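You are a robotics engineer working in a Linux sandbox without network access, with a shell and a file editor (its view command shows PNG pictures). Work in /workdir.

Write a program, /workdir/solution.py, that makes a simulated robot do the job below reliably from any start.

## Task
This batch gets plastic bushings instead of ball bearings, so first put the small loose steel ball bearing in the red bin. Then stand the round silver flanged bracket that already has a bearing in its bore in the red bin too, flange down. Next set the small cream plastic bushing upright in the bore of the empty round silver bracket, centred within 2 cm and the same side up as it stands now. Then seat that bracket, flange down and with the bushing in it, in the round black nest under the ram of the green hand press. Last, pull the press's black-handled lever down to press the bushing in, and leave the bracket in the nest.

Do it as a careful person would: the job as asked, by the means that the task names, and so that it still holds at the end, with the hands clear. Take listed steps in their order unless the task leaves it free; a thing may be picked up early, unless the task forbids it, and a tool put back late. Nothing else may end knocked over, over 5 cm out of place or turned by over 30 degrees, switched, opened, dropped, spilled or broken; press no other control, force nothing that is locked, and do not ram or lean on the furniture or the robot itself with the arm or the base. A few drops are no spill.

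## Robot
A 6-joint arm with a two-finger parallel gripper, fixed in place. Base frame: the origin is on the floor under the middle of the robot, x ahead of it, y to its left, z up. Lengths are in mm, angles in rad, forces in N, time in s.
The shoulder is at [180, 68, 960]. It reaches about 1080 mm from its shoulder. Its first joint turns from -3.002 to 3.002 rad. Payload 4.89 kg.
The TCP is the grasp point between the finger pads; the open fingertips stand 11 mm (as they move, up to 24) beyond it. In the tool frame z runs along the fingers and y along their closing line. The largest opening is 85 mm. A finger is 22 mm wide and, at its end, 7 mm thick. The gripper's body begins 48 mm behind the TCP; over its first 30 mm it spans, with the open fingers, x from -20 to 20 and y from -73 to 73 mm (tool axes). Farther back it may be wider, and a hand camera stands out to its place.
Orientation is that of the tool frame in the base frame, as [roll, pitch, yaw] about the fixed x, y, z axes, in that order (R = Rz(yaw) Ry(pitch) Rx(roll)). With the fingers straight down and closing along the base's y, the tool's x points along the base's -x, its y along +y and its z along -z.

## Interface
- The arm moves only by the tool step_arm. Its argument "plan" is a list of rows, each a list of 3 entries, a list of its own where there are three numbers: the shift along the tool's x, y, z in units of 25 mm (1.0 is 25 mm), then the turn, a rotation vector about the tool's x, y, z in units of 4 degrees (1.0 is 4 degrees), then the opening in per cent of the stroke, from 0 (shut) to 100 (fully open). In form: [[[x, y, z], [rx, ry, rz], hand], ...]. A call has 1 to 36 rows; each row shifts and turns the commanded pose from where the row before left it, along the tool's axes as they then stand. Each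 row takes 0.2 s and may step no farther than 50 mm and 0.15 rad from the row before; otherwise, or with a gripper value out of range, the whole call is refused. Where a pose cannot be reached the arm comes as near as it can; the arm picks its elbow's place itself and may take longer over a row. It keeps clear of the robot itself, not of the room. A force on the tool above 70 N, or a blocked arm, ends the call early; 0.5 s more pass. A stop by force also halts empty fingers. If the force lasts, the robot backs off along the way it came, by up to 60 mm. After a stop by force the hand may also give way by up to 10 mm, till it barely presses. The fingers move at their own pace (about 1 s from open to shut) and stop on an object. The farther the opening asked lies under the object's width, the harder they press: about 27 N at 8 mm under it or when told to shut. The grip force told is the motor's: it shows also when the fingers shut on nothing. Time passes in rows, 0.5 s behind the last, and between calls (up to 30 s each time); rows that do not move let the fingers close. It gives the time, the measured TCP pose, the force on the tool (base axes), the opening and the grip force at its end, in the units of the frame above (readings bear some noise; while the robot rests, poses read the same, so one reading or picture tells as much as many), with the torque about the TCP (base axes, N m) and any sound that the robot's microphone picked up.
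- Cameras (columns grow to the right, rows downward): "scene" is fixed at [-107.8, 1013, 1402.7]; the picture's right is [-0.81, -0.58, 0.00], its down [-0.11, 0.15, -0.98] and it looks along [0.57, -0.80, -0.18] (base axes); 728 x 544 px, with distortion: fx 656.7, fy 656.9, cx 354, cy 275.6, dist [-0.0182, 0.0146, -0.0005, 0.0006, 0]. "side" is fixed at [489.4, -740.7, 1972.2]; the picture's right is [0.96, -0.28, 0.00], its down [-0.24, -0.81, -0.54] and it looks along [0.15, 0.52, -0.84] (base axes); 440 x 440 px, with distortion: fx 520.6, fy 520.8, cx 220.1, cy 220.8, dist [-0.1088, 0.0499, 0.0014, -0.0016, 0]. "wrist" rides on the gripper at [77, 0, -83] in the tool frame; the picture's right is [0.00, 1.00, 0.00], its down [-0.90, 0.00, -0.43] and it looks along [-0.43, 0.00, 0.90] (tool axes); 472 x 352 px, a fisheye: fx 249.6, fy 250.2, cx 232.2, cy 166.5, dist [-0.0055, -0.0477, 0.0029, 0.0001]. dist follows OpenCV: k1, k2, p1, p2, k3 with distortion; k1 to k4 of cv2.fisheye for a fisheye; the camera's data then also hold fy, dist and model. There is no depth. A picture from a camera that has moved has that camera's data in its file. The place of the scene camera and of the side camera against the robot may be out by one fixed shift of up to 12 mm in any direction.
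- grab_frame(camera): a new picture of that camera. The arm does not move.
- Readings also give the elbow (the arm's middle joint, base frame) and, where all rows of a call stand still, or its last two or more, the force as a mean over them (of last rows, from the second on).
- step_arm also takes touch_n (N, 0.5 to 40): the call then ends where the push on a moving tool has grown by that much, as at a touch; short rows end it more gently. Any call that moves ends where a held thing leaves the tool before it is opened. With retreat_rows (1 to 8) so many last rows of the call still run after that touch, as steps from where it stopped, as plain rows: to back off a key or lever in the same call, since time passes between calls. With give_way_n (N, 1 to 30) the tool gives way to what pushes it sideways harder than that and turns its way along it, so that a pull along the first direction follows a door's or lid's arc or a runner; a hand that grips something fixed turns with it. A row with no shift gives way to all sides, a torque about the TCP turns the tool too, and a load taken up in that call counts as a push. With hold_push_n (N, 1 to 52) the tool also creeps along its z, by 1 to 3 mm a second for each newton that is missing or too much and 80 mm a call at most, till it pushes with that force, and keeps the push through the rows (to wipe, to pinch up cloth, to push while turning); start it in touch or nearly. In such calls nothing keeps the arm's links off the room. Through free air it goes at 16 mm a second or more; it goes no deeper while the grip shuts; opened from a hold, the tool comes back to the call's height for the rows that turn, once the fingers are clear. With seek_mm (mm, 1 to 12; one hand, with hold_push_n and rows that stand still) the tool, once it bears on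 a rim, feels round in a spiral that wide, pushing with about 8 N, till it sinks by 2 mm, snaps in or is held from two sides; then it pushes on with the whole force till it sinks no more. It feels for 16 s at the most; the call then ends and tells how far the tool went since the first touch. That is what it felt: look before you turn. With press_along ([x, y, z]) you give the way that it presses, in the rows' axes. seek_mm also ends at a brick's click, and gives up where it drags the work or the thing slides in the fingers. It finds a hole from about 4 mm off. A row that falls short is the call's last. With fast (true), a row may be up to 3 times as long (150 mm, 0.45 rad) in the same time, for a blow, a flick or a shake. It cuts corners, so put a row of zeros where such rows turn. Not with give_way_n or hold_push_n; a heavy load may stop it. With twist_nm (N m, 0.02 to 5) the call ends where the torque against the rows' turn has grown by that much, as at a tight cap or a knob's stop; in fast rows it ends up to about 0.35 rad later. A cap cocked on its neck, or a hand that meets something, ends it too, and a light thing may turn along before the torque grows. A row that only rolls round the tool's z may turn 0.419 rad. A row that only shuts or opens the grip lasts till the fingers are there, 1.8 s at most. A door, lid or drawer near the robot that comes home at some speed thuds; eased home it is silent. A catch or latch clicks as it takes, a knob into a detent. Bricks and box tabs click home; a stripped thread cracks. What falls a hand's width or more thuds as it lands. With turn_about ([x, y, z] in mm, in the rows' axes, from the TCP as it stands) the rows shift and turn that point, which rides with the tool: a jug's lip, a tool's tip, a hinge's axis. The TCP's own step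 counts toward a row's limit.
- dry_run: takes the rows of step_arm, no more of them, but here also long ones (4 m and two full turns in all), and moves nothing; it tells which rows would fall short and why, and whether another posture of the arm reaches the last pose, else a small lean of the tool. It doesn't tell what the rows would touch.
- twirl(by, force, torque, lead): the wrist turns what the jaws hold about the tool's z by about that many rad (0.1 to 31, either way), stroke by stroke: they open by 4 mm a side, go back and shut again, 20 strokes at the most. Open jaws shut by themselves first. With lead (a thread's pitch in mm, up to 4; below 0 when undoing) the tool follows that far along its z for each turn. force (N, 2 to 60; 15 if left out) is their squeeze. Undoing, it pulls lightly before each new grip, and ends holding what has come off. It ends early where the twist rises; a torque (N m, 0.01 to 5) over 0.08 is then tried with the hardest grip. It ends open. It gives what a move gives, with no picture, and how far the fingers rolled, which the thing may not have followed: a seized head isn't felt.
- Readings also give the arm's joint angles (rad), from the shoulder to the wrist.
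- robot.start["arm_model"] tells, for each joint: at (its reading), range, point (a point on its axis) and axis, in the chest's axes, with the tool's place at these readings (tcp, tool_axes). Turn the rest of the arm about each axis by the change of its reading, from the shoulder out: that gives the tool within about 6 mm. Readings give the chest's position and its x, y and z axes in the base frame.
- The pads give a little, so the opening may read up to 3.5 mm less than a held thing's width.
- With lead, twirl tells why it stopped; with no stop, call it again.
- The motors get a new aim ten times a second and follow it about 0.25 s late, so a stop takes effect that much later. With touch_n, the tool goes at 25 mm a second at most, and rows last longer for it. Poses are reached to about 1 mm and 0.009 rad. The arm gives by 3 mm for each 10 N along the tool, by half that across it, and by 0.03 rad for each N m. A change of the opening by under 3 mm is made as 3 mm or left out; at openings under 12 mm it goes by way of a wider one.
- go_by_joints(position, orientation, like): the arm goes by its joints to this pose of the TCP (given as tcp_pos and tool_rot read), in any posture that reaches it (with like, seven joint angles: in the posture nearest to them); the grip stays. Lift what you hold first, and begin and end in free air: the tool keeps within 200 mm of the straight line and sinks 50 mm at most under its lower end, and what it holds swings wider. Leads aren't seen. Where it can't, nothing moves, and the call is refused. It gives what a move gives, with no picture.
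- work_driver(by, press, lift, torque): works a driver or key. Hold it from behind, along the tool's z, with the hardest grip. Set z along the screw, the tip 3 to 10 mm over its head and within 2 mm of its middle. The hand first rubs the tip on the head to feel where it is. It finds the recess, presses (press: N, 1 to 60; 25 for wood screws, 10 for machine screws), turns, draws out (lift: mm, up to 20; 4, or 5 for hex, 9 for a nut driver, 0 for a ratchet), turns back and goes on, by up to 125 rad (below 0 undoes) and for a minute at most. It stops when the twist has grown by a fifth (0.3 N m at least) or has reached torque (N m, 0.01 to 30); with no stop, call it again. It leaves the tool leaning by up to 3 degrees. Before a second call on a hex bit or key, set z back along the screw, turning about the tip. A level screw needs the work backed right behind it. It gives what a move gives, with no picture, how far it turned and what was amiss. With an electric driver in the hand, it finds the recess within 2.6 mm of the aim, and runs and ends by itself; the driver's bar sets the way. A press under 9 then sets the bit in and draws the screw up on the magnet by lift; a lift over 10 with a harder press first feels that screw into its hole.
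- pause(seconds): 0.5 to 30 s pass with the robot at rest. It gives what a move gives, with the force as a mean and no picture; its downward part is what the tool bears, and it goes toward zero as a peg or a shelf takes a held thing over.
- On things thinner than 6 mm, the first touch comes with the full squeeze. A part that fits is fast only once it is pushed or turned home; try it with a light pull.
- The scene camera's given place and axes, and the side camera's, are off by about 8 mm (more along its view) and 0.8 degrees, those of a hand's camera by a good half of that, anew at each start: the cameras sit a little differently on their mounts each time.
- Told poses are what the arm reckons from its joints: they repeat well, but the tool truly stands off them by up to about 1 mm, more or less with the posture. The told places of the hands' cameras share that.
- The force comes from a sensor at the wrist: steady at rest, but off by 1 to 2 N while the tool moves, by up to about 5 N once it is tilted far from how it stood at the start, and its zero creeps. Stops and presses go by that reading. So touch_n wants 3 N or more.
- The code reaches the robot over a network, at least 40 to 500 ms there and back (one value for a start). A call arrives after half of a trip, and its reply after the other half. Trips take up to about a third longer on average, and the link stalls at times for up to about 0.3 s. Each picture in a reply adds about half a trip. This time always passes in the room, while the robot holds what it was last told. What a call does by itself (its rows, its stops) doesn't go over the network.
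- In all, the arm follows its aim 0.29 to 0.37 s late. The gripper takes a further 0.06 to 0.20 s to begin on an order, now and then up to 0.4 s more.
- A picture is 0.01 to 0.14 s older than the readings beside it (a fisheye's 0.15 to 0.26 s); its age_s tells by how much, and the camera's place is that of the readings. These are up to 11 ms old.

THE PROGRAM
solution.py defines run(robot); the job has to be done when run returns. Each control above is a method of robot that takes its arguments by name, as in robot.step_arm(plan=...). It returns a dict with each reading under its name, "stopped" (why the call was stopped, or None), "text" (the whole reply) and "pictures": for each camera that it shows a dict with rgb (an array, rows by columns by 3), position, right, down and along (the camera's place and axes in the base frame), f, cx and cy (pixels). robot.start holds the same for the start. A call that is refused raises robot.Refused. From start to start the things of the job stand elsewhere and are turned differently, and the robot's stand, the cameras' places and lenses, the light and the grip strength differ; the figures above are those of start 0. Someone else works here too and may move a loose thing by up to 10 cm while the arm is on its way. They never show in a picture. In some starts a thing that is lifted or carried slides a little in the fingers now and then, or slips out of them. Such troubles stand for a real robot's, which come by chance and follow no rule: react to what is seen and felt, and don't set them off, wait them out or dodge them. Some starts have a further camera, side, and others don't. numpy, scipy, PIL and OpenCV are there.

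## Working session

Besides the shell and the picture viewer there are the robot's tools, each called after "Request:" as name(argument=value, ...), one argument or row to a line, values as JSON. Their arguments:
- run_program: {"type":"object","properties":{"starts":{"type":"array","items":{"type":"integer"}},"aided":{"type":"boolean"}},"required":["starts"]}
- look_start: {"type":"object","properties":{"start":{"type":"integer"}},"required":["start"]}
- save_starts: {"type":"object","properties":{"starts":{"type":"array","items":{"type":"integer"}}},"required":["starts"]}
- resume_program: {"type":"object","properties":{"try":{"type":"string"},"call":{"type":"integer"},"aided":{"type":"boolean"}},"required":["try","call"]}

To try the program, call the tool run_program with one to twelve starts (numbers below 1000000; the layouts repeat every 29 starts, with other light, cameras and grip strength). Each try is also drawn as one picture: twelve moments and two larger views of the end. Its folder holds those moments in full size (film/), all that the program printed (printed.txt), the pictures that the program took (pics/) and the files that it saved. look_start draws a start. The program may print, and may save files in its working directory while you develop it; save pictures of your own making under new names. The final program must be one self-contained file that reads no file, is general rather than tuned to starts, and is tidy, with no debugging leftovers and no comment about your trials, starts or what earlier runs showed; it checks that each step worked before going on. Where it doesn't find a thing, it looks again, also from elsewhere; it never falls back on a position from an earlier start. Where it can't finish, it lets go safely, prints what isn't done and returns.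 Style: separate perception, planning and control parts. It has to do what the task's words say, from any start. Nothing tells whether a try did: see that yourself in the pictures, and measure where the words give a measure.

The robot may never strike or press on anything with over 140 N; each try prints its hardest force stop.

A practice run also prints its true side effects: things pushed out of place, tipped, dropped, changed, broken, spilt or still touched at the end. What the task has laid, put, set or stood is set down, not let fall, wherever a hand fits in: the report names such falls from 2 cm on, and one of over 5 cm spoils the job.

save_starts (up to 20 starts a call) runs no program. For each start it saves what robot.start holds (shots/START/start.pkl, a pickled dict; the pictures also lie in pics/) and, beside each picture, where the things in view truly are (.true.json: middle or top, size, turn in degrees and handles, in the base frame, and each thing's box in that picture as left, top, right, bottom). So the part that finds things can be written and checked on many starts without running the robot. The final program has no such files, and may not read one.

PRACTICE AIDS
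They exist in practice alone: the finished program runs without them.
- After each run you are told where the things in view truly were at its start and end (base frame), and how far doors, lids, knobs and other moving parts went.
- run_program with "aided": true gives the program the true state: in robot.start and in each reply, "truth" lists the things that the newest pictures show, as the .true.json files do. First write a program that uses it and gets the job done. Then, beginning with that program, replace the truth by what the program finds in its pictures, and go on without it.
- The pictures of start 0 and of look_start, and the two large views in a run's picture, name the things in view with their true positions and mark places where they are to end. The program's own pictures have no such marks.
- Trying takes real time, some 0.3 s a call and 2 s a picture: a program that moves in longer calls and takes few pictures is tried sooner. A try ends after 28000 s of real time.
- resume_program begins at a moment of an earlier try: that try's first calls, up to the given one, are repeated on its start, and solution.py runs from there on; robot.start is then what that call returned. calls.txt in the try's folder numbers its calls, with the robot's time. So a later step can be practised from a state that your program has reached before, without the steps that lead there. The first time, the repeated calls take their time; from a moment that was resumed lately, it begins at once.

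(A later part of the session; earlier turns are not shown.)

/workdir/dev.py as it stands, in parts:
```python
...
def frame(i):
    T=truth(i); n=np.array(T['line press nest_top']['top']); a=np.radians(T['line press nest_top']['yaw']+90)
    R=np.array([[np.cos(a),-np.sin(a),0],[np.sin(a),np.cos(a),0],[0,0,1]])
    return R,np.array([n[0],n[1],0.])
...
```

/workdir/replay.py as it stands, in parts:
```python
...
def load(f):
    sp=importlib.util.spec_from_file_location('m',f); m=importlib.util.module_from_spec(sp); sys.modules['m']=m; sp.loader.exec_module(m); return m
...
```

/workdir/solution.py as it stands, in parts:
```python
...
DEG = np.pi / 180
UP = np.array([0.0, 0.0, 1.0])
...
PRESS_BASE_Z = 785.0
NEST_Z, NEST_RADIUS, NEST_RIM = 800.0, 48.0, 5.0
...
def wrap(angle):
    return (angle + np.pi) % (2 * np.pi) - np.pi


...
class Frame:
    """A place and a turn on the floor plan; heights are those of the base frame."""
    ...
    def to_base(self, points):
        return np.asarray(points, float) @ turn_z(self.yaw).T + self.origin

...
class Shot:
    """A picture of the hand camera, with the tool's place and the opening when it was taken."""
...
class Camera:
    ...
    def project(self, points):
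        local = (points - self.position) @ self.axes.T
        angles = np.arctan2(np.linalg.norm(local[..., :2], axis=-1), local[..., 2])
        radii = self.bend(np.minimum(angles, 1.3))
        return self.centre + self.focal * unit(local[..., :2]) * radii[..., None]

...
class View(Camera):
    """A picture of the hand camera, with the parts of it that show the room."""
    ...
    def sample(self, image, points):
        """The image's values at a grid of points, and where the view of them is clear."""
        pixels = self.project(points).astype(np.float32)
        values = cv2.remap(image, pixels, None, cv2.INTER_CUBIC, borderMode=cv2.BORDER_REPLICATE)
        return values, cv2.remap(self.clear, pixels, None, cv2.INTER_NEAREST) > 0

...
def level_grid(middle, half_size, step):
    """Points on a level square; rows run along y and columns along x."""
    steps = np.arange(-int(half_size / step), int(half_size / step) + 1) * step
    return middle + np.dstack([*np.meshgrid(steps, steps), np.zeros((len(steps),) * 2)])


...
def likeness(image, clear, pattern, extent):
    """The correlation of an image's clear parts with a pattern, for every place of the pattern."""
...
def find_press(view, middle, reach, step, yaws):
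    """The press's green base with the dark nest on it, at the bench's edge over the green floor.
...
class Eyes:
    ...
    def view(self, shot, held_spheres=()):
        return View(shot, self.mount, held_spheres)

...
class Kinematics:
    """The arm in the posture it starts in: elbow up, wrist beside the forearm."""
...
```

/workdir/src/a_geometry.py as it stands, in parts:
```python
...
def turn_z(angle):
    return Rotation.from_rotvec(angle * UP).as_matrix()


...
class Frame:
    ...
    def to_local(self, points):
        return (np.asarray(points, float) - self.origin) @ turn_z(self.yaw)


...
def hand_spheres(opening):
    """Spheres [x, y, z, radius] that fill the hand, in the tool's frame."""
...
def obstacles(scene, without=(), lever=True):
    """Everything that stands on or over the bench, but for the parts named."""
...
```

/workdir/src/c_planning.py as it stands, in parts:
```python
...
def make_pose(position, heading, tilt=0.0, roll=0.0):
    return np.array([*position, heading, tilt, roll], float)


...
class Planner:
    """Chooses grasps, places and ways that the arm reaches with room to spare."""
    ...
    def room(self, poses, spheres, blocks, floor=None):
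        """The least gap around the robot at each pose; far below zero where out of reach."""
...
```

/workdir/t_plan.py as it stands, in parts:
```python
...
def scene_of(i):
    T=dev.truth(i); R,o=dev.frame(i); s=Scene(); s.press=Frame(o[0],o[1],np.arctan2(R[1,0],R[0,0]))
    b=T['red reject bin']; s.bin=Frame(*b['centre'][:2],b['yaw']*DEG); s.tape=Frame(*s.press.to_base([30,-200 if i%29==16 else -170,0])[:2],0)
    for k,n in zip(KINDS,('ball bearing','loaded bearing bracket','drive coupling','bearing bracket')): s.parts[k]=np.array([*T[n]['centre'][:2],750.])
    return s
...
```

Request:
run_program(
  starts=[212,213,214,215,216,217,218,219,220,221,222,223],
  aided=true,
)

```text
start 212: the program ran to its end; ended at 332 s after 144 calls; force stops 0; side effects: none; picture: runs/024_start212/film.png
truly, at the start (base frame, mm): ball bearing middle [941.0, -124.0, 754.0], turned 75.0 degrees; red reject bin middle [867.0, 56.0, 787.0], turned 110.0 degrees; loaded bearing bracket middle [867.0, -207.0, 758.0], turned 79.0 degrees; red reject bin top [867.0, 56.0, 753.0], turned 110.0 degrees; drive coupling middle [740.0, -52.0, 758.0], turned -93.0 degrees; bearing bracket middle [784.0, -118.0, 758.0], turned -159.0 degrees; line press nest top [740.0, -380.0, 800.0], turned -90.0 degrees; line press lever middle [799.0, -434.0, 1265.0], turned to -0.0 degrees (shut 0.0, open 100.0)
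truly, at the end (base frame, mm): ball bearing middle [878.0, 86.0, 758.0], turned 87.0 degrees; red reject bin middle [867.0, 56.0, 787.0], turned 110.0 degrees; loaded bearing bracket middle [859.0, 32.0, 762.0], turned 129.0 degrees; red reject bin top [867.0, 56.0, 753.0], turned 110.0 degrees; drive coupling middle [741.0, -381.0, 812.0], turned -117.0 degrees; bearing bracket middle [740.0, -380.0, 808.0], turned 177.0 degrees; line press nest top [740.0, -380.0, 800.0], turned -90.0 degrees; line press lever middle [799.0, -434.0, 1265.0], turned to -0.0 degrees (shut 0.0, open 100.0); line press ram middle [740.0, -380.0, 1025.0], slid to 0.0 (shut 0.0, open 40.0); voltage source power switch middle [936.0, -325.0, 1326.0], turned to -0.0 degrees (shut 0.0, open 50.0)
truly, parts that move: line press lever turns from 0 (shut) to 100 (open) degrees: -0 at the start, -0 to 92.1 on the way, -0 at the end; line press ram slides from 0 (shut) to 40 (open) mm: 0 at the start, 0 to 36.8 on the way, 0 at the end; ball bearing slides from 0 (shut) to 6 (open) mm: 0 at the start, 0 to 0 on the way, 0 at the end; voltage source power switch turns from 0 (shut) to 50 (open) degrees: -0 at the start, -0 to -0 on the way, -0 at the end; voltage source dial turns from 0 (shut) to 240 (open) degrees: 0 at the start, 0 to 0 on the way, 0 at the end
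The job is done.

start 213: the program ran to its end; ended at 337 s after 144 calls; force stops 0; side effects: none; picture: runs/024_start213/film.png
truly, at the start (base frame, mm): ball bearing middle [806.0, -182.0, 754.0], turned 171.0 degrees; red reject bin middle [880.0, -28.0, 787.0], turned -93.0 degrees; loaded bearing bracket middle [681.0, -273.0, 758.0], turned -17.0 degrees; red reject bin top [880.0, -28.0, 753.0], turned -93.0 degrees; drive coupling middle [890.0, 119.0, 758.0], turned 107.0 degrees; bearing bracket middle [674.0, -145.0, 758.0], turned 7.0 degrees; line press nest top [740.0, -380.0, 800.0], turned -90.0 degrees; line press lever middle [799.0, -434.0, 1265.0], turned to -0.0 degrees (shut 0.0, open 100.0)
truly, at the end (base frame, mm): ball bearing middle [863.0, -3.0, 758.0], turned -141.0 degrees; red reject bin middle [880.0, -28.0, 787.0], turned -93.0 degrees; loaded bearing bracket middle [895.0, -48.0, 762.0], turned 50.0 degrees; red reject bin top [880.0, -28.0, 753.0], turned -93.0 degrees; drive coupling middle [740.0, -380.0, 812.0], turned 80.0 degrees; bearing bracket middle [740.0, -380.0, 808.0], turned -6.0 degrees; line press nest top [740.0, -380.0, 800.0], turned -90.0 degrees; line press lever middle [799.0, -434.0, 1265.0], turned to -0.0 degrees (shut 0.0, open 100.0); line press ram middle [740.0, -380.0, 1025.0], slid to 0.0 (shut 0.0, open 40.0); voltage source power switch middle [936.0, -325.0, 1326.0], turned to -0.0 degrees (shut 0.0, open 50.0)
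truly, parts that move: line press lever turns from 0 (shut) to 100 (open) degrees: -0 at the start, -0 to 91.8 on the way, -0 at the end; line press ram slides from 0 (shut) to 40 (open) mm: 0 at the start, 0 to 36.7 on the way, 0 at the end; ball bearing slides from 0 (shut) to 6 (open) mm: 0 at the start, 0 to 0 on the way, 0 at the end; voltage source power switch turns from 0 (shut) to 50 (open) degrees: -0 at the start, -0 to -0 on the way, -0 at the end; power meter power switch turns from 0 (shut) to 50 (open) degrees: -0 at the start, -0 to -0 on the way, -0 at the end; voltage source dial turns from 0 (shut) to 240 (open) degrees: 0 at the start, 0 to 0 on the way, 0 at the end
The job is done.

start 214: the program ran to its end; ended at 400 s after 165 calls; force stops 0; side effects: none; picture: runs/024_start214/film.png
truly, at the start (base frame, mm): ball bearing middle [858.0, -237.0, 754.0], turned 126.0 degrees; red reject bin middle [1004.0, -160.0, 787.0], turned -88.0 degrees; loaded bearing bracket middle [853.0, -313.0, 758.0], turned 108.0 degrees; red reject bin top [1004.0, -160.0, 753.0], turned -88.0 degrees; drive coupling middle [884.0, 21.0, 758.0], turned -96.0 degrees; bearing bracket middle [787.0, 69.0, 758.0], turned -121.0 degrees; line press nest top [790.0, -430.0, 800.0], turned -90.0 degrees; line press lever middle [849.0, -484.0, 1265.0], turned to -0.0 degrees (shut 0.0, open 100.0)
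truly, at the end (base frame, mm): ball bearing middle [982.0, -137.0, 758.0], turned 138.0 degrees; red reject bin middle [1004.0, -160.0, 787.0], turned -88.0 degrees; loaded bearing bracket middle [1004.0, -180.0, 762.0], turned 170.0 degrees; red reject bin top [1004.0, -160.0, 753.0], turned -88.0 degrees; drive coupling middle [792.0, -429.0, 812.0], turned -124.0 degrees; bearing bracket middle [791.0, -429.0, 808.0], turned -153.0 degrees; line press nest top [790.0, -430.0, 800.0], turned -90.0 degrees; line press lever middle [849.0, -484.0, 1265.0], turned to -0.0 degrees (shut 0.0, open 100.0); line press ram middle [790.0, -430.0, 1025.0], slid to 0.0 (shut 0.0, open 40.0)
truly, parts that move: line press lever turns from 0 (shut) to 100 (open) degrees: -0 at the start, -0 to 91.3 on the way, -0 at the end; line press ram slides from 0 (shut) to 40 (open) mm: 0 at the start, 0 to 36.5 on the way, 0 at the end; ball bearing slides from 0 (shut) to 6 (open) mm: 0 at the start, 0 to 0 on the way, 0 at the end; voltage source power switch turns from 0 (shut) to 50 (open) degrees: -0 at the start, -0 to -0 on the way, -0 at the end; voltage source dial turns from 0 (shut) to 240 (open) degrees: 0 at the start, 0 to 0 on the way, 0 at the end
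Trying to stand the loaded bracket in the bin: the fingers have lost their hold.
The job is done.

start 215: the program ran to its end; ended at 345 s after 152 calls; force stops 0; side effects: none; picture: runs/024_start215/film.png
truly, at the start (base frame, mm): ball bearing middle [753.0, 86.0, 754.0], turned 30.0 degrees; red reject bin middle [921.0, -54.0, 787.0], turned 28.0 degrees; loaded bearing bracket middle [874.0, -246.0, 758.0], turned 66.0 degrees; red reject bin top [921.0, -54.0, 753.0], turned 28.0 degrees; drive coupling middle [762.0, 165.0, 758.0], turned -39.0 degrees; bearing bracket middle [758.0, -265.0, 758.0], turned -66.0 degrees; line press nest top [740.0, -380.0, 800.0], turned -90.0 degrees; line press lever middle [799.0, -434.0, 1265.0], turned to -0.0 degrees (shut 0.0, open 100.0)
truly, at the end (base frame, mm): ball bearing middle [891.0, -45.0, 758.0], turned 22.0 degrees; red reject bin middle [921.0, -54.0, 787.0], turned 28.0 degrees; loaded bearing bracket middle [947.0, -58.0, 762.0], turned 58.0 degrees; red reject bin top [921.0, -54.0, 753.0], turned 28.0 degrees; drive coupling middle [740.0, -380.0, 812.0], turned -59.0 degrees; bearing bracket middle [740.0, -379.0, 808.0], turned -30.0 degrees; line press nest top [740.0, -380.0, 800.0], turned -90.0 degrees; line press lever middle [799.0, -434.0, 1265.0], turned to -0.0 degrees (shut 0.0, open 100.0); line press ram middle [740.0, -380.0, 1025.0], slid to 0.0 (shut 0.0, open 40.0)
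truly, parts that move: line press lever turns from 0 (shut) to 100 (open) degrees: -0 at the start, -0 to 92.1 on the way, -0 at the end; line press ram slides from 0 (shut) to 40 (open) mm: 0 at the start, 0 to 36.8 on the way, 0 at the end; ball bearing slides from 0 (shut) to 6 (open) mm: 0 at the start, 0 to 0 on the way, 0 at the end; voltage source power switch turns from 0 (shut) to 50 (open) degrees: -0 at the start, -0 to -0 on the way, -0 at the end; power meter power switch turns from 0 (shut) to 50 (open) degrees: -0 at the start, -0 to -0 on the way, -0 at the end; voltage source dial turns from 0 (shut) to 240 (open) degrees: 0 at the start, 0 to 0 on the way, 0 at the end
The job is done.

start 216: the program ran to its end; ended at 331 s after 147 calls; force stops 0; side effects: none; picture: runs/024_start216/film.png
truly, at the start (base frame, mm): ball bearing middle [788.0, -248.0, 754.0], turned -56.0 degrees; red reject bin middle [883.0, -52.0, 787.0], turned 91.0 degrees; loaded bearing bracket middle [729.0, -92.0, 758.0], turned 88.0 degrees; red reject bin top [883.0, -52.0, 753.0], turned 91.0 degrees; drive coupling middle [875.0, 133.0, 758.0], turned 75.0 degrees; bearing bracket middle [740.0, 83.0, 758.0], turned 67.0 degrees; line press nest top [740.0, -380.0, 800.0], turned -90.0 degrees; line press lever middle [799.0, -434.0, 1265.0], turned to -0.0 degrees (shut 0.0, open 100.0)
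truly, at the end (base frame, mm): ball bearing middle [907.0, -76.0, 758.0], turned -51.0 degrees; red reject bin middle [883.0, -52.0, 787.0], turned 91.0 degrees; loaded bearing bracket middle [866.0, -34.0, 762.0], turned 99.0 degrees; red reject bin top [883.0, -52.0, 753.0], turned 91.0 degrees; drive coupling middle [740.0, -382.0, 812.0], turned 4.0 degrees; bearing bracket middle [740.0, -380.0, 808.0], turned 8.0 degrees; line press nest top [740.0, -380.0, 800.0], turned -90.0 degrees; line press lever middle [799.0, -434.0, 1265.0], turned to -0.0 degrees (shut 0.0, open 100.0); line press ram middle [740.0, -380.0, 1025.0], slid to 0.0 (shut 0.0, open 40.0)
truly, parts that move: line press lever turns from 0 (shut) to 100 (open) degrees: -0 at the start, -0 to 91.7 on the way, -0 at the end; line press ram slides from 0 (shut) to 40 (open) mm: 0 at the start, 0 to 36.7 on the way, 0 at the end; ball bearing slides from 0 (shut) to 6 (open) mm: 0 at the start, 0 to 0 on the way, 0 at the end; voltage source power switch turns from 0 (shut) to 50 (open) degrees: -0 at the start, -0 to -0 on the way, -0 at the end; power meter power switch turns from 0 (shut) to 50 (open) degrees: -0 at the start, -0 to -0 on the way, -0 at the end; voltage source dial turns from 0 (shut) to 240 (open) degrees: 0 at the start, 0 to 0 on the way, 0 at the end
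The job is done.

start 217: the program ran to its end; ended at 470 s after 190 calls; force stops 0; side effects: none; picture: runs/024_start217/film.png
truly, at the start (base frame, mm): ball bearing middle [708.0, -134.0, 754.0], turned -12.0 degrees; red reject bin middle [911.0, 120.0, 787.0], turned 96.0 degrees; loaded bearing bracket middle [831.0, -234.0, 758.0], turned -160.0 degrees; red reject bin top [911.0, 120.0, 753.0], turned 96.0 degrees; drive coupling middle [945.0, -52.0, 758.0], turned -106.0 degrees; bearing bracket middle [767.0, -124.0, 758.0], turned -82.0 degrees; line press nest top [740.0, -380.0, 800.0], turned -90.0 degrees; line press lever middle [799.0, -434.0, 1265.0], turned to -0.0 degrees (shut 0.0, open 100.0)
truly, at the end (base frame, mm): ball bearing middle [891.0, 141.0, 758.0], turned 12.0 degrees; red reject bin middle [911.0, 120.0, 787.0], turned 96.0 degrees; loaded bearing bracket middle [928.0, 102.0, 762.0], turned -137.0 degrees; red reject bin top [911.0, 120.0, 753.0], turned 96.0 degrees; drive coupling middle [743.0, -384.0, 812.0], turned -154.0 degrees; bearing bracket middle [743.0, -384.0, 808.0], turned -100.0 degrees; line press nest top [740.0, -380.0, 800.0], turned -90.0 degrees; line press lever middle [799.0, -434.0, 1265.0], turned to -0.0 degrees (shut 0.0, open 100.0); line press ram middle [740.0, -380.0, 1025.0], slid to 0.0 (shut 0.0, open 40.0)
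truly, parts that move: line press lever turns from 0 (shut) to 100 (open) degrees: -0 at the start, -0 to 91.6 on the way, -0 at the end; line press ram slides from 0 (shut) to 40 (open) mm: 0 at the start, 0 to 36.6 on the way, 0 at the end; ball bearing slides from 0 (shut) to 6 (open) mm: 0 at the start, 0 to 0 on the way, 0 at the end; voltage source dial turns from 0 (shut) to 240 (open) degrees: 0 at the start, 0 to 0 on the way, 0 at the end
Trying to seat the bracket in the nest: the fingers have lost their hold.
Trying to seat the bracket in the nest: the fingers have lost their hold.
Trying to seat the bracket in the nest: the fingers have lost their hold.
The job is done.

start 218: the program ran to its end; ended at 11 s after 6 calls; force stops 0; side effects: none; picture: runs/024_start218/film.png
truly, at the start (base frame, mm): ball bearing middle [187.0, 876.0, 754.0], turned 178.0 degrees; red reject bin middle [51.0, 731.0, 787.0], turned -95.0 degrees; loaded bearing bracket middle [169.0, 518.0, 758.0], turned 102.0 degrees; red reject bin top [51.0, 731.0, 753.0], turned -95.0 degrees; drive coupling middle [196.0, 603.0, 758.0], turned -47.0 degrees; bearing bracket middle [256.0, 631.0, 758.0], turned -53.0 degrees; line press nest top [382.0, 792.0, 800.0], turned 45.0 degrees; line press lever middle [378.0, 872.0, 1265.0], turned to -0.0 degrees (shut 0.0, open 100.0); power meter power switch middle [-188.0, 499.0, 1326.0], turned to -0.0 degrees (shut 0.0, open 50.0)
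truly, at the end (base frame, mm): ball bearing middle [187.0, 876.0, 754.0], turned 178.0 degrees; red reject bin middle [51.0, 731.0, 787.0], turned -95.0 degrees; loaded bearing bracket middle [169.0, 518.0, 758.0], turned 102.0 degrees; red reject bin top [51.0, 731.0, 753.0], turned -95.0 degrees; drive coupling middle [196.0, 603.0, 758.0], turned -47.0 degrees; bearing bracket middle [256.0, 631.0, 758.0], turned -53.0 degrees; line press nest top [382.0, 792.0, 800.0], turned 45.0 degrees; line press lever middle [378.0, 872.0, 1265.0], turned to -0.0 degrees (shut 0.0, open 100.0); power meter power switch middle [-188.0, 499.0, 1326.0], turned to -0.0 degrees (shut 0.0, open 50.0)
truly, parts that move: line press lever turns from 0 (shut) to 100 (open) degrees: -0 at the start, -0 to -0 on the way, -0 at the end; power meter power switch turns from 0 (shut) to 50 (open) degrees: -0 at the start, -0 to -0 on the way, -0 at the end
Trying to find the press: the place is out of reach.
Trying to find the press: the place is out of reach.
Trying to find the press: the place is out of reach.
Trying to find the press: the place is out of reach.
Trying to find the press: the place is out of reach.
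Trying to find the press: the place is out of reach.
Trying to find the press: the place is out of reach.
Trying to find the press: the place is out of reach.
Trying to withdraw the hand: the place is out of reach.
Trying to withdraw the hand: the place is out of reach.
Trying to withdraw the hand: the place is out of reach.
Not done: find the press; find the bin and the parts; put the ball bearing in the bin; stand the loaded bracket in the bin; set the bushing in the empty bracket; seat the bracket in the nest; press the bushing in.

start 219: the program ran to its end; ended at 399 s after 154 calls; force stops 0; side effects: none; picture: runs/024_start219/film.png
truly, at the start (base frame, mm): ball bearing middle [723.0, -123.0, 754.0], turned 124.0 degrees; red reject bin middle [917.0, -240.0, 787.0], turned -88.0 degrees; loaded bearing bracket middle [743.0, -537.0, 758.0], turned 25.0 degrees; red reject bin top [917.0, -240.0, 753.0], turned -88.0 degrees; drive coupling middle [717.0, 25.0, 758.0], turned -20.0 degrees; bearing bracket middle [792.0, -102.0, 758.0], turned 94.0 degrees; line press nest top [790.0, -430.0, 800.0], turned -90.0 degrees; line press lever middle [849.0, -484.0, 1265.0], turned to -0.0 degrees (shut 0.0, open 100.0)
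truly, at the end (base frame, mm): ball bearing middle [944.0, -199.0, 758.0], turned 123.0 degrees; red reject bin middle [967.0, -220.0, 787.0], turned -86.0 degrees; loaded bearing bracket middle [968.0, -241.0, 762.0], turned -75.0 degrees; red reject bin top [967.0, -220.0, 753.0], turned -86.0 degrees; drive coupling middle [791.0, -430.0, 812.0], turned -70.0 degrees; bearing bracket middle [790.0, -429.0, 808.0], turned 71.0 degrees; line press nest top [790.0, -430.0, 800.0], turned -90.0 degrees; line press lever middle [849.0, -484.0, 1265.0], turned to -0.0 degrees (shut 0.0, open 100.0); line press ram middle [790.0, -430.0, 1025.0], slid to 0.0 (shut 0.0, open 40.0); voltage source power switch middle [986.0, -375.0, 1326.0], turned to -0.0 degrees (shut 0.0, open 50.0)
truly, parts that move: line press lever turns from 0 (shut) to 100 (open) degrees: -0 at the start, -0 to 91.9 on the way, -0 at the end; line press ram slides from 0 (shut) to 40 (open) mm: 0 at the start, 0 to 36.7 on the way, 0 at the end; ball bearing slides from 0 (shut) to 6 (open) mm: 0 at the start, 0 to 0 on the way, 0 at the end; voltage source power switch turns from 0 (shut) to 50 (open) degrees: -0 at the start, -0 to -0 on the way, -0 at the end; power meter power switch turns from 0 (shut) to 50 (open) degrees: -0 at the start, -0 to -0 on the way, -0 at the end; voltage source dial turns from 0 (shut) to 240 (open) degrees: 0 at the start, 0 to 0 on the way, 0 at the end
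The job is done.

start 220: the program ran to its end; ended at 360 s after 143 calls; force stops 0; side effects: none; picture: runs/024_start220/film.png
truly, at the start (base frame, mm): ball bearing middle [730.0, -282.0, 754.0], turned 31.0 degrees; red reject bin middle [944.0, -80.0, 787.0], turned -85.0 degrees; loaded bearing bracket middle [849.0, -266.0, 758.0], turned -47.0 degrees; red reject bin top [944.0, -80.0, 753.0], turned -85.0 degrees; drive coupling middle [842.0, 239.0, 758.0], turned -57.0 degrees; bearing bracket middle [702.0, -80.0, 758.0], turned 115.0 degrees; line press nest top [740.0, -380.0, 800.0], turned -90.0 degrees; line press lever middle [799.0, -434.0, 1265.0], turned to -0.0 degrees (shut 0.0, open 100.0)
truly, at the end (base frame, mm): ball bearing middle [923.0, -58.0, 758.0], turned 111.0 degrees; red reject bin middle [944.0, -80.0, 787.0], turned -85.0 degrees; loaded bearing bracket middle [963.0, -99.0, 762.0], turned -1.0 degrees; drive coupling middle [740.0, -380.0, 812.0], turned -100.0 degrees; bearing bracket middle [740.0, -380.0, 808.0], turned 97.0 degrees; line press nest top [740.0, -380.0, 800.0], turned -90.0 degrees; line press lever middle [799.0, -434.0, 1265.0], turned to -0.0 degrees (shut 0.0, open 100.0); line press ram middle [740.0, -380.0, 1025.0], slid to 0.0 (shut 0.0, open 40.0)
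truly, parts that move: line press lever turns from 0 (shut) to 100 (open) degrees: -0 at the start, -0 to 91.5 on the way, -0 at the end; line press ram slides from 0 (shut) to 40 (open) mm: 0 at the start, 0 to 36.6 on the way, 0 at the end; ball bearing slides from 0 (shut) to 6 (open) mm: 0 at the start, 0 to 0 on the way, 0 at the end; power meter power switch turns from 0 (shut) to 50 (open) degrees: -0 at the start, -0 to -0 on the way, -0 at the end; voltage source dial turns from 0 (shut) to 240 (open) degrees: 0 at the start, 0 to 0 on the way, 0 at the end
The job is done.

start 221: the program ran to its end; ended at 415 s after 166 calls; force stops 0; side effects: none; picture: runs/024_start221/film.png
truly, at the start (base frame, mm): ball bearing middle [816.0, 24.0, 754.0], turned -178.0 degrees; red reject bin middle [950.0, -210.0, 787.0], turned 135.0 degrees; loaded bearing bracket middle [745.0, -247.0, 758.0], turned 103.0 degrees; red reject bin top [950.0, -210.0, 753.0], turned 135.0 degrees; drive coupling middle [808.0, 149.0, 758.0], turned 72.0 degrees; bearing bracket middle [772.0, -75.0, 758.0], turned 110.0 degrees; line press nest top [790.0, -380.0, 800.0], turned -90.0 degrees; line press lever middle [849.0, -434.0, 1265.0], turned to -0.0 degrees (shut 0.0, open 100.0)
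truly, at the end (base frame, mm): ball bearing middle [919.0, -206.0, 758.0], turned 146.0 degrees; red reject bin middle [950.0, -210.0, 787.0], turned 135.0 degrees; loaded bearing bracket middle [955.0, -177.0, 762.0], turned 127.0 degrees; red reject bin top [950.0, -210.0, 753.0], turned 135.0 degrees; drive coupling middle [790.0, -380.0, 812.0], turned 26.0 degrees; bearing bracket middle [790.0, -379.0, 808.0], turned 82.0 degrees; line press nest top [790.0, -380.0, 800.0], turned -90.0 degrees; line press lever middle [849.0, -434.0, 1265.0], turned to -0.0 degrees (shut 0.0, open 100.0); line press ram middle [790.0, -380.0, 1025.0], slid to 0.0 (shut 0.0, open 40.0)
truly, parts that move: line press lever turns from 0 (shut) to 100 (open) degrees: -0 at the start, -0 to 91.9 on the way, -0 at the end; line press ram slides from 0 (shut) to 40 (open) mm: 0 at the start, 0 to 36.8 on the way, 0 at the end; ball bearing slides from 0 (shut) to 6 (open) mm: 0 at the start, 0 to 0 on the way, 0 at the end; power meter power switch turns from 0 (shut) to 50 (open) degrees: -0 at the start, -0 to -0 on the way, -0 at the end; voltage source dial turns from 0 (shut) to 240 (open) degrees: 0 at the start, 0 to 0 on the way, 0 at the end
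Trying to put the ball bearing in the bin: the fingers have lost their hold.
The job is done.

start 222: the program ran to its end; ended at 351 s after 143 calls; force stops 0; side effects: none; picture: runs/024_start222/film.png
truly, at the start (base frame, mm): ball bearing middle [718.0, -32.0, 754.0], turned -148.0 degrees; red reject bin middle [997.0, -166.0, 787.0], turned -75.0 degrees; loaded bearing bracket middle [781.0, -257.0, 758.0], turned -5.0 degrees; red reject bin top [997.0, -166.0, 753.0], turned -75.0 degrees; drive coupling middle [977.0, 121.0, 758.0], turned 59.0 degrees; bearing bracket middle [836.0, -84.0, 758.0], turned 143.0 degrees; line press nest top [790.0, -380.0, 800.0], turned -90.0 degrees; line press lever middle [849.0, -434.0, 1265.0], turned to -0.0 degrees (shut 0.0, open 100.0)
truly, at the end (base frame, mm): ball bearing middle [971.0, -148.0, 758.0], turned -154.0 degrees; red reject bin middle [997.0, -166.0, 787.0], turned -75.0 degrees; loaded bearing bracket middle [1000.0, -185.0, 762.0], turned 8.0 degrees; red reject bin top [997.0, -166.0, 753.0], turned -75.0 degrees; drive coupling middle [790.0, -380.0, 812.0], turned 22.0 degrees; bearing bracket middle [790.0, -380.0, 808.0], turned 117.0 degrees; line press nest top [790.0, -380.0, 800.0], turned -90.0 degrees; line press lever middle [849.0, -434.0, 1265.0], turned to -0.0 degrees (shut 0.0, open 100.0); line press ram middle [790.0, -380.0, 1025.0], slid to 0.0 (shut 0.0, open 40.0)
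truly, parts that move: line press lever turns from 0 (shut) to 100 (open) degrees: -0 at the start, -0 to 91.9 on the way, -0 at the end; line press ram slides from 0 (shut) to 40 (open) mm: 0 at the start, 0 to 36.8 on the way, 0 at the end; ball bearing slides from 0 (shut) to 6 (open) mm: 0 at the start, 0 to 0 on the way, 0 at the end; power meter power switch turns from 0 (shut) to 50 (open) degrees: -0 at the start, -0 to -0 on the way, -0 at the end; voltage source dial turns from 0 (shut) to 240 (open) degrees: 0 at the start, 0 to 0 on the way, 0 at the end
The job is done.

start 223: the program ran to its end; ended at 343 s after 159 calls; force stops 0; side effects: none; picture: runs/024_start223/film.png
truly, at the start (base frame, mm): ball bearing middle [900.0, -157.0, 754.0], turned -174.0 degrees; red reject bin middle [924.0, 8.0, 787.0], turned -152.0 degrees; loaded bearing bracket middle [682.0, -17.0, 758.0], turned -132.0 degrees; red reject bin top [924.0, 8.0, 753.0], turned -152.0 degrees; drive coupling middle [738.0, 56.0, 758.0], turned 169.0 degrees; bearing bracket middle [760.0, 8.0, 758.0], turned -1.0 degrees; line press nest top [740.0, -380.0, 800.0], turned -90.0 degrees; line press lever middle [799.0, -434.0, 1265.0], turned to -0.0 degrees (shut 0.0, open 100.0)
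truly, at the end (base frame, mm): ball bearing middle [914.0, -23.0, 758.0], turned -165.0 degrees; red reject bin middle [924.0, 8.0, 787.0], turned -152.0 degrees; loaded bearing bracket middle [936.0, 29.0, 762.0], turned -114.0 degrees; red reject bin top [924.0, 8.0, 753.0], turned -152.0 degrees; drive coupling middle [740.0, -380.0, 812.0], turned 167.0 degrees; bearing bracket middle [739.0, -380.0, 808.0], turned -33.0 degrees; line press nest top [740.0, -380.0, 800.0], turned -90.0 degrees; line press lever middle [799.0, -434.0, 1265.0], turned to -0.0 degrees (shut 0.0, open 100.0); line press ram middle [740.0, -380.0, 1025.0], slid to 0.0 (shut 0.0, open 40.0); voltage source power switch middle [936.0, -325.0, 1326.0], turned to -0.0 degrees (shut 0.0, open 50.0)
truly, parts that move: line press lever turns from 0 (shut) to 100 (open) degrees: -0 at the start, -0 to 91.9 on the way, -0 at the end; line press ram slides from 0 (shut) to 40 (open) mm: 0 at the start, 0 to 36.8 on the way, 0 at the end; ball bearing slides from 0 (shut) to 6 (open) mm: 0 at the start, 0 to 0 on the way, 0 at the end; voltage source power switch turns from 0 (shut) to 50 (open) degrees: -0 at the start, -0 to -0 on the way, -0 at the end; power meter power switch turns from 0 (shut) to 50 (open) degrees: -0 at the start, -0 to -0 on the way, -0 at the end; voltage source dial turns from 0 (shut) to 240 (open) degrees: 0 at the start, 0 to 0 on the way, 0 at the end
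The job is done.
```

```bash
cd /workdir; ls runs/024_start218; python - <<'E'
import pickle,cv2,numpy as np,glob
from solution import *
s0=pickle.load(open('runs/024_start218/start.pkl','rb')); K=Kinematics(s0); ims=[]
for f in sorted(glob.glob('runs/024_start218/p0*.pkl')):
    d=pickle.load(open(f,'rb')); v=View(Shot(d['pic'],d['position'],d['axes'],d['width']),np.zeros(6))
    p,sc=find_press(v,K.base*[1,1,0],1150,10,np.arange(0,360,5)*DEG); print(f,p,sc)
    im=np.ascontiguousarray(d['pic']['rgb'][:,:,::-1])
    cv2.drawMarker(im,tuple(v.project(p.to_base([0,0,800])).astype(int).tolist()),(0,0,255),0,14,2)
    cv2.drawMarker(im,tuple(v.project(np.array([382,792,800.])).astype(int).tolist()),(255,255,0),0,14,1); ims.append(cv2.resize(im,None,fx=1.4,fy=1.4))
cv2.imwrite('v/a.png',np.hstack(ims))
E
```

```text
calls.txt
film
film.png
log.pkl
notes.txt
p00.pkl
p01.pkl
pics
printed.txt
solution.py
start.pkl
runs/024_start218/p00.pkl Frame(x=np.float64(330.1), y=np.float64(800.0), yaw=np.float64(2.2689280275926285)) 0.5394510023367776
runs/024_start218/p01.pkl Frame(x=np.float64(140.1), y=np.float64(-340.0), yaw=np.float64(0.5235987755982988)) 0.5937626549032758
```

View /workdir/v/a.png

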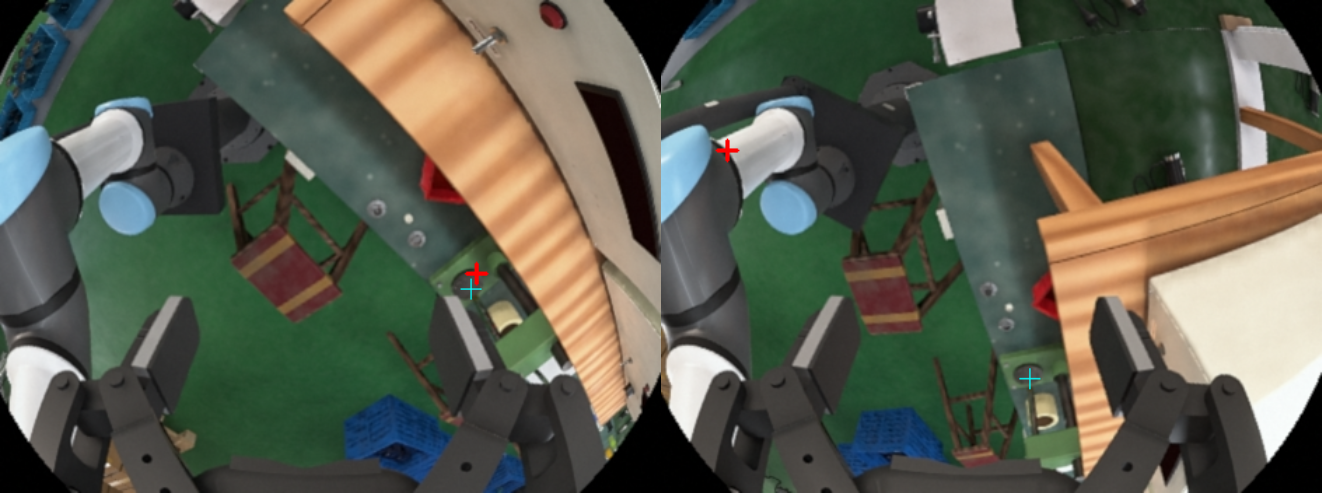

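```bash
cd /workdir && sed -n 1,30p dev.py | cut -c1-200; python - <<'E'
import t_plan,dev,numpy as np
from t_plan import *
for i in (0,1,11,15,16):
    st=dev.load(i); s=scene_of(i); P=Planner(Kinematics(st),s); A=Rotation.from_euler('xyz',st['tool_rot']).as_matrix()
    p=make_pose(st['tcp_pos'],np.arctan2(-A[1,0],-A[0,0])); f=P.arm.base*[1,1,0]
    g=[P.room(make_pose(f+turn_z(a)@(p[:3]-f),p[3]+a),hand_spheres(85),obstacles(s))[0] for a in np.array([-90,-60,-30,0,30,60,90])*DEG]
    print(i,p,f,'robot in press frame',s.press.to_local(f),np.round(g),st['joint angles'])
print(sorted({(tuple(np.round(dev.load(i)['tcp_pos'],-1).tolist()),tuple(np.round(scene_of(i).press.to_local([180,0,0])[:2]).tolist())) for i in range(29)}))
E
```

```text
import pickle, json, glob, numpy as np, cv2
def load(i): return pickle.load(open(f'shots/{i}/start.pkl','rb'))
def truth(i):
    T={}
    for f in glob.glob(f'shots/{i}/pics/*.true.json'):
        for t in json.load(open(f))['things']:
            T[t['name']+('_top' if 'top' in t else '')]=t
    return T
def frame(i):
    T=truth(i); n=np.array(T['line press nest_top']['top']); a=np.radians(T['line press nest_top']['yaw']+90)
    R=np.array([[np.cos(a),-np.sin(a),0],[np.sin(a),np.cos(a),0],[0,0,1]])
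    return R,np.array([n[0],n[1],0.])
def K(p): return np.array([[p['f'],0,p['cx']],[0,p['fy'],p['cy']],[0,0,1.]])
def Rc(p): return np.array([p['right'],p['down'],p['along']])
def proj(p,P):
    P=np.atleast_2d(np.asarray(P,float)); c=(P-np.array(p['position']))@Rc(p).T
    if p['model']=='fisheye':
        r=np.hypot(c[:,0],c[:,1]); th=np.arctan2(r,c[:,2]); k=p['dist']
        d=th*(1+k[0]*th**2+k[1]*th**4+k[2]*th**6+k[3]*th**8)/np.maximum(r,1e-9)
        return np.c_[p['cx']+p['f']*d*c[:,0],p['cy']+p['fy']*d*c[:,1]]
    return cv2.projectPoints(c,np.zeros(3),np.zeros(3),K(p),np.array(p['dist'],float))[0][:,0]
def ray(p,uv):
    uv=np.array(uv,float).reshape(-1,1,2)
    if p['model']=='fisheye': n=cv2.fisheye.undistortPoints(uv,K(p),np.array(p['dist'],float))[:,0]
    else: n=cv2.undistortPoints(uv,K(p),np.array(p['dist'],float))[:,0]
    d=np.c_[n,np.ones(len(n))]@Rc(p); return d/np.linalg.norm(d,axis=1,keepdims=True)
def inroom(i,p):
    R,o=frame(i); q=dict(p); q['position']=R.T@(np.array(p['position'])-o)
    for k in('right','down','along'): q[k]=R.T@np.array(p[k])
    return q
0 [ 329.6 -204.7 1480.3   -0.     0.     0. ] [60.  -0.1  0. ] robot in press frame [-680.   379.9    0. ] [60. 60. 60. 60. 60. 60. 60.] [-1.058, 0.026, 0.0, 0.508, 0.534, 1.569, -1.056]
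1 [ 284.5 -263.9 1479.9   -0.     0.     0. ] [59.8  0.   0. ] robot in press frame [-730.2  380.     0. ] [60. 60. 60. 60. 60. 60. 60.] [-1.262, 0.047, 0.0, 0.487, 0.534, 1.573, -1.26]
11 [ 379.5   78.4 1480.5    0.     0.     0. ] [60.1  0.   0. ] robot in press frame [-729.9  430.     0. ] [60. 60. 60. 60. 60. 60. 60.] [-0.178, 0.002, 0.0, 0.532, 0.536, 1.571, -0.178]
15 [ 273.  276. 1480.   -0.    0.    0.] [59.9  0.   0. ] robot in press frame [-332.27  787.79    0.  ] [60. 60. 60. 60. 60. 60. 60.] [0.518, 0.052, 0.0, 0.48, 0.532, 1.571, 0.518]
16 [ 384.8   49.9 1480.3   -0.     0.     0. ] [60.   0.1  0. ] robot in press frame [-730.   430.1    0. ] [60. 60. 60. 60. 60. 60. 60.] [-0.267, 0.0, 0.0, 0.536, 0.536, 1.571, -0.267]
[((180.0, 340.0, 1480.0), (-613.0, 252.0)), ((210.0, -330.0, 1480.0), (-610.0, 380.0)), ((240.0, -300.0, 1480.0), (-560.0, 380.0)), ((270.0, 280.0, 1480.0), (-417.0, 703.0)), ((280.0, -270.0, 1480.0), (-560.0, 380.0)), ((280.0, -260.0, 1480.0), (-610.0, 380.0)), ((290.0, -260.0, 1480.0), (-560.0, 380.0)), ((300.0, -250.0, 1480.0), (-560.0, 380.0)), ((330.0, -200.0, 1480.0), (-560.0, 380.0)), ((360.0, 130.0, 1480.0), (-560.0, 380.0)), ((370.0, -130.0, 1480.0), (-610.0, 380.0)), ((370.0, -100.0, 1480.0), (-610.0, 380.0)), ((370.0, 120.0, 1480.0), (-610.0, 380.0)), ((380.0, -90.0, 1480.0), (-560.0, 380.0)), ((380.0, -60.0, 1480.0), (-610.0, 380.0)), ((380.0, 50.0, 1480.0), (-610.0, 430.0)), ((380.0, 60.0, 1480.0), (-610.0, 380.0)), ((380.0, 80.0, 1480.0), (-610.0, 430.0)), ((380.0, 90.0, 1480.0), (-560.0, 380.0)), ((380.0, 100.0, 1480.0), (-560.0, 380.0)), ((390.0, -40.0, 1480.0), (-560.0, 380.0)), ((390.0, -0.0, 1480.0), (-560.0, 380.0)), ((390.0, 20.0, 1480.0), (-613.0, 252.0)), ((390.0, 30.0, 1480.0), (-560.0, 380.0)), ((390.0, 40.0, 1480.0),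 (-560.0, 380.0))]
```

```bash
cd /workdir && cat > t_first.py <<'E'
import pickle,glob,sys,dev,numpy as np
from solution import *
cases=[]
for i in range(40):
    st=dev.load(i); R,o=dev.frame(i)
    cases.append((f's{i}',i%29,Shot(st['pictures']['wrist'],np.array(st['tcp_pos']),Rotation.from_euler('xyz',st['tool_rot']).as_matrix(),85.),Frame(o[0],o[1],np.arctan2(R[1,0],R[0,0]))))
for run in sorted(glob.glob('runs/0[12]*_start*')):
    n=int(run.split('start')[1]); R,o=dev.frame(n%29)
    for f in sorted(glob.glob(run+'/p0[0-3].pkl')):
        d=pickle.load(open(f,'rb'))
        if 'look_round' in str(d['tag']): cases.append((run[5:8]+'_%d:'%n+f[-5],n%29,Shot(d['pic'],d['position'],d['axes'],d['width']),Frame(o[0],o[1],np.arctan2(R[1,0],R[0,0]))))
def maps(view,middle,reach,step,yaws):
    grid = level_grid(middle * [1, 1, 0] + PRESS_BASE_Z * UP, reach + 300, step)
    green, clear = view.sample(view.greenness, grid)
    paint = green + view.sample(view.yellowness, grid)[0]
    green, paint = (np.clip(image, -0.2, 0.6).astype(float) for image in (green, paint)); out=[]
    for yaw in yaws:
        u, v, _ = np.moveaxis(level_grid(np.zeros(3), 360, step) @ turn_z(yaw), 2, 0)
        base = (u > -84) & (np.abs(v) < 82) & (np.hypot(u, v) > NEST_RADIUS + 2)
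        around_base = (u > -110) & (u < 100) & (np.abs(v) < 125)
        along_edge = (u > -230) & (u < -60) & (np.abs(v) < 300)
        out.append([likeness(paint, clear, 1.0 * base, 1.0 * around_base),likeness(green, clear, 1.0 * (u < -148), 1.0 * along_edge)])
    return grid,np.array(out)
if __name__=='__main__':
  foot=np.array([60.,0,0]); yaws=np.arange(0,360,5)*DEG
  for name,lay,shot,T in cases[int(sys.argv[1])::2]:
    g,m=maps(View(shot,np.zeros(6)),foot,1150,10,yaws); s=m.mean(1); off=(g-foot)[...,:2]
    s=s*(np.linalg.norm(off,axis=2)<=1150)
    d=np.linalg.norm((g-T.origin)[...,:2],axis=2); near=(d<90)[None]&(np.abs(wrap(yaws-T.yaw))<13*DEG)[:,None,None]
    ok=np.einsum('ijk,ak->aij',off,np.c_[np.cos(yaws),np.sin(yaws)])>250
    k=np.unravel_index((s*near).argmax(),s.shape); j=np.unravel_index((s*~near*ok).argmax(),s.shape)
    print(name,lay,'true %.2f (%.2f %.2f) off %d %d | false %.2f | constrained %.2f (%.2f %.2f) off %d %d'%(s[k],*m[k[0],:,k[1],k[2]],d[k[1:]],wrap(yaws[k[0]]-T.yaw)/DEG,(s*~near).max(),s[j],*m[j[0],:,j[1],j[2]],d[j[1:]],wrap(yaws[j[0]]-T.yaw)/DEG),flush=True)
E
export OMP_NUM_THREADS=1; (timeout 560 python t_first.py 0 > /tmp/m0.txt & timeout 560 python t_first.py 1 > /tmp/m1.txt; wait); cat /tmp/m0.txt /tmp/m1.txt | wc -l; cat /tmp/m0.txt /tmp/m1.txt | sort -k4,4n | head -22; echo; cat /tmp/m0.txt /tmp/m1.txt | awk '$18>100' | sort -k15,15nr | head -8
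```

```text
129
024_218:0 15 true 0.54 (0.51 0.57) off 52 -4 | false 0.51 | constrained 0.51 (0.55 0.47) off 34 -15
024_218:1 15 true 0.54 (0.37 0.71) off 72 0 | false 0.59 | constrained 0.53 (0.39 0.68) off 472 0
023_160:0 15 true 0.62 (0.53 0.71) off 23 -9 | false 0.58 | constrained 0.58 (0.49 0.68) off 23 -15
023_156:0 11 true 0.66 (0.49 0.83) off 40 0 | false 0.61 | constrained 0.61 (0.34 0.88) off 139 0
013_5:0 5 true 0.67 (0.48 0.86) off 22 0 | false 0.58 | constrained 0.58 (0.26 0.89) off 123 0
s5 5 true 0.67 (0.48 0.86) off 22 0 | false 0.58 | constrained 0.58 (0.26 0.89) off 123 0
012_18:0 18 true 0.68 (0.66 0.71) off 30 4 | false 0.61 | constrained 0.61 (0.36 0.86) off 126 0
s18 18 true 0.68 (0.66 0.71) off 30 4 | false 0.61 | constrained 0.61 (0.36 0.86) off 126 0
015_117:0 1 true 0.70 (0.57 0.82) off 36 0 | false 0.59 | constrained 0.59 (0.45 0.73) off 330 40
s30 1 true 0.70 (0.55 0.84) off 14 0 | false 0.53 | constrained 0.53 (0.49 0.57) off 272 20
015_114:0 27 true 0.71 (0.52 0.90) off 20 0 | false 0.58 | constrained 0.58 (0.32 0.84) off 1407 90
s33 4 true 0.72 (0.57 0.87) off 22 0 | false 0.57 | constrained 0.57 (0.26 0.88) off 1110 -29
013_15:0 15 true 0.73 (0.56 0.91) off 28 0 | false 0.67 | constrained 0.67 (0.51 0.84) off 239 0
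015_106:0 19 true 0.73 (0.59 0.87) off 22 0 | false 0.58 | constrained 0.58 (0.27 0.88) off 1111 -29
018_149:0 4 true 0.73 (0.62 0.85) off 10 0 | false 0.56 | constrained 0.56 (0.23 0.89) off 141 0
020_149:0 4 true 0.73 (0.62 0.85) off 10 0 | false 0.56 | constrained 0.56 (0.23 0.89) off 141 0
s15 15 true 0.73 (0.56 0.91) off 28 0 | false 0.65 | constrained 0.65 (0.46 0.84) off 239 0
s35 6 true 0.73 (0.68 0.78) off 31 0 | false 0.56 | constrained 0.56 (0.23 0.88) off 107 0
012_4:0 4 true 0.74 (0.59 0.89) off 31 0 | false 0.57 | constrained 0.57 (0.38 0.76) off 1416 85
013_1:0 1 true 0.74 (0.60 0.88) off 31 0 | false 0.65 | constrained 0.65 (0.52 0.78) off 518 -29
024_214:0 11 true 0.74 (0.60 0.88) off 22 0 | false 0.57 | constrained 0.57 (0.26 0.87) off 123 0
s1 1 true 0.74 (0.60 0.88) off 31 0 | false 0.65 | constrained 0.65 (0.53 0.77) off 518 -29

013_15:0 15 true 0.73 (0.56 0.91) off 28 0 | false 0.67 | constrained 0.67 (0.51 0.84) off 239 0
015_120:0 4 true 0.75 (0.69 0.80) off 20 0 | false 0.66 | constrained 0.66 (0.43 0.89) off 133 0
017_131:0 15 true 0.76 (0.61 0.91) off 34 0 | false 0.66 | constrained 0.66 (0.48 0.83) off 209 0
013_1:0 1 true 0.74 (0.60 0.88) off 31 0 | false 0.65 | constrained 0.65 (0.52 0.78) off 518 -29
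s1 1 true 0.74 (0.60 0.88) off 31 0 | false 0.65 | constrained 0.65 (0.53 0.77) off 518 -29
s15 15 true 0.73 (0.56 0.91) off 28 0 | false 0.65 | constrained 0.65 (0.46 0.84) off 239 0
012_9:0 9 true 0.78 (0.75 0.81) off 10 0 | false 0.64 | constrained 0.64 (0.39 0.90) off 121 0
s0 0 true 0.81 (0.72 0.90) off 10 0 | false 0.64 | constrained 0.64 (0.38 0.90) off 120 0
```

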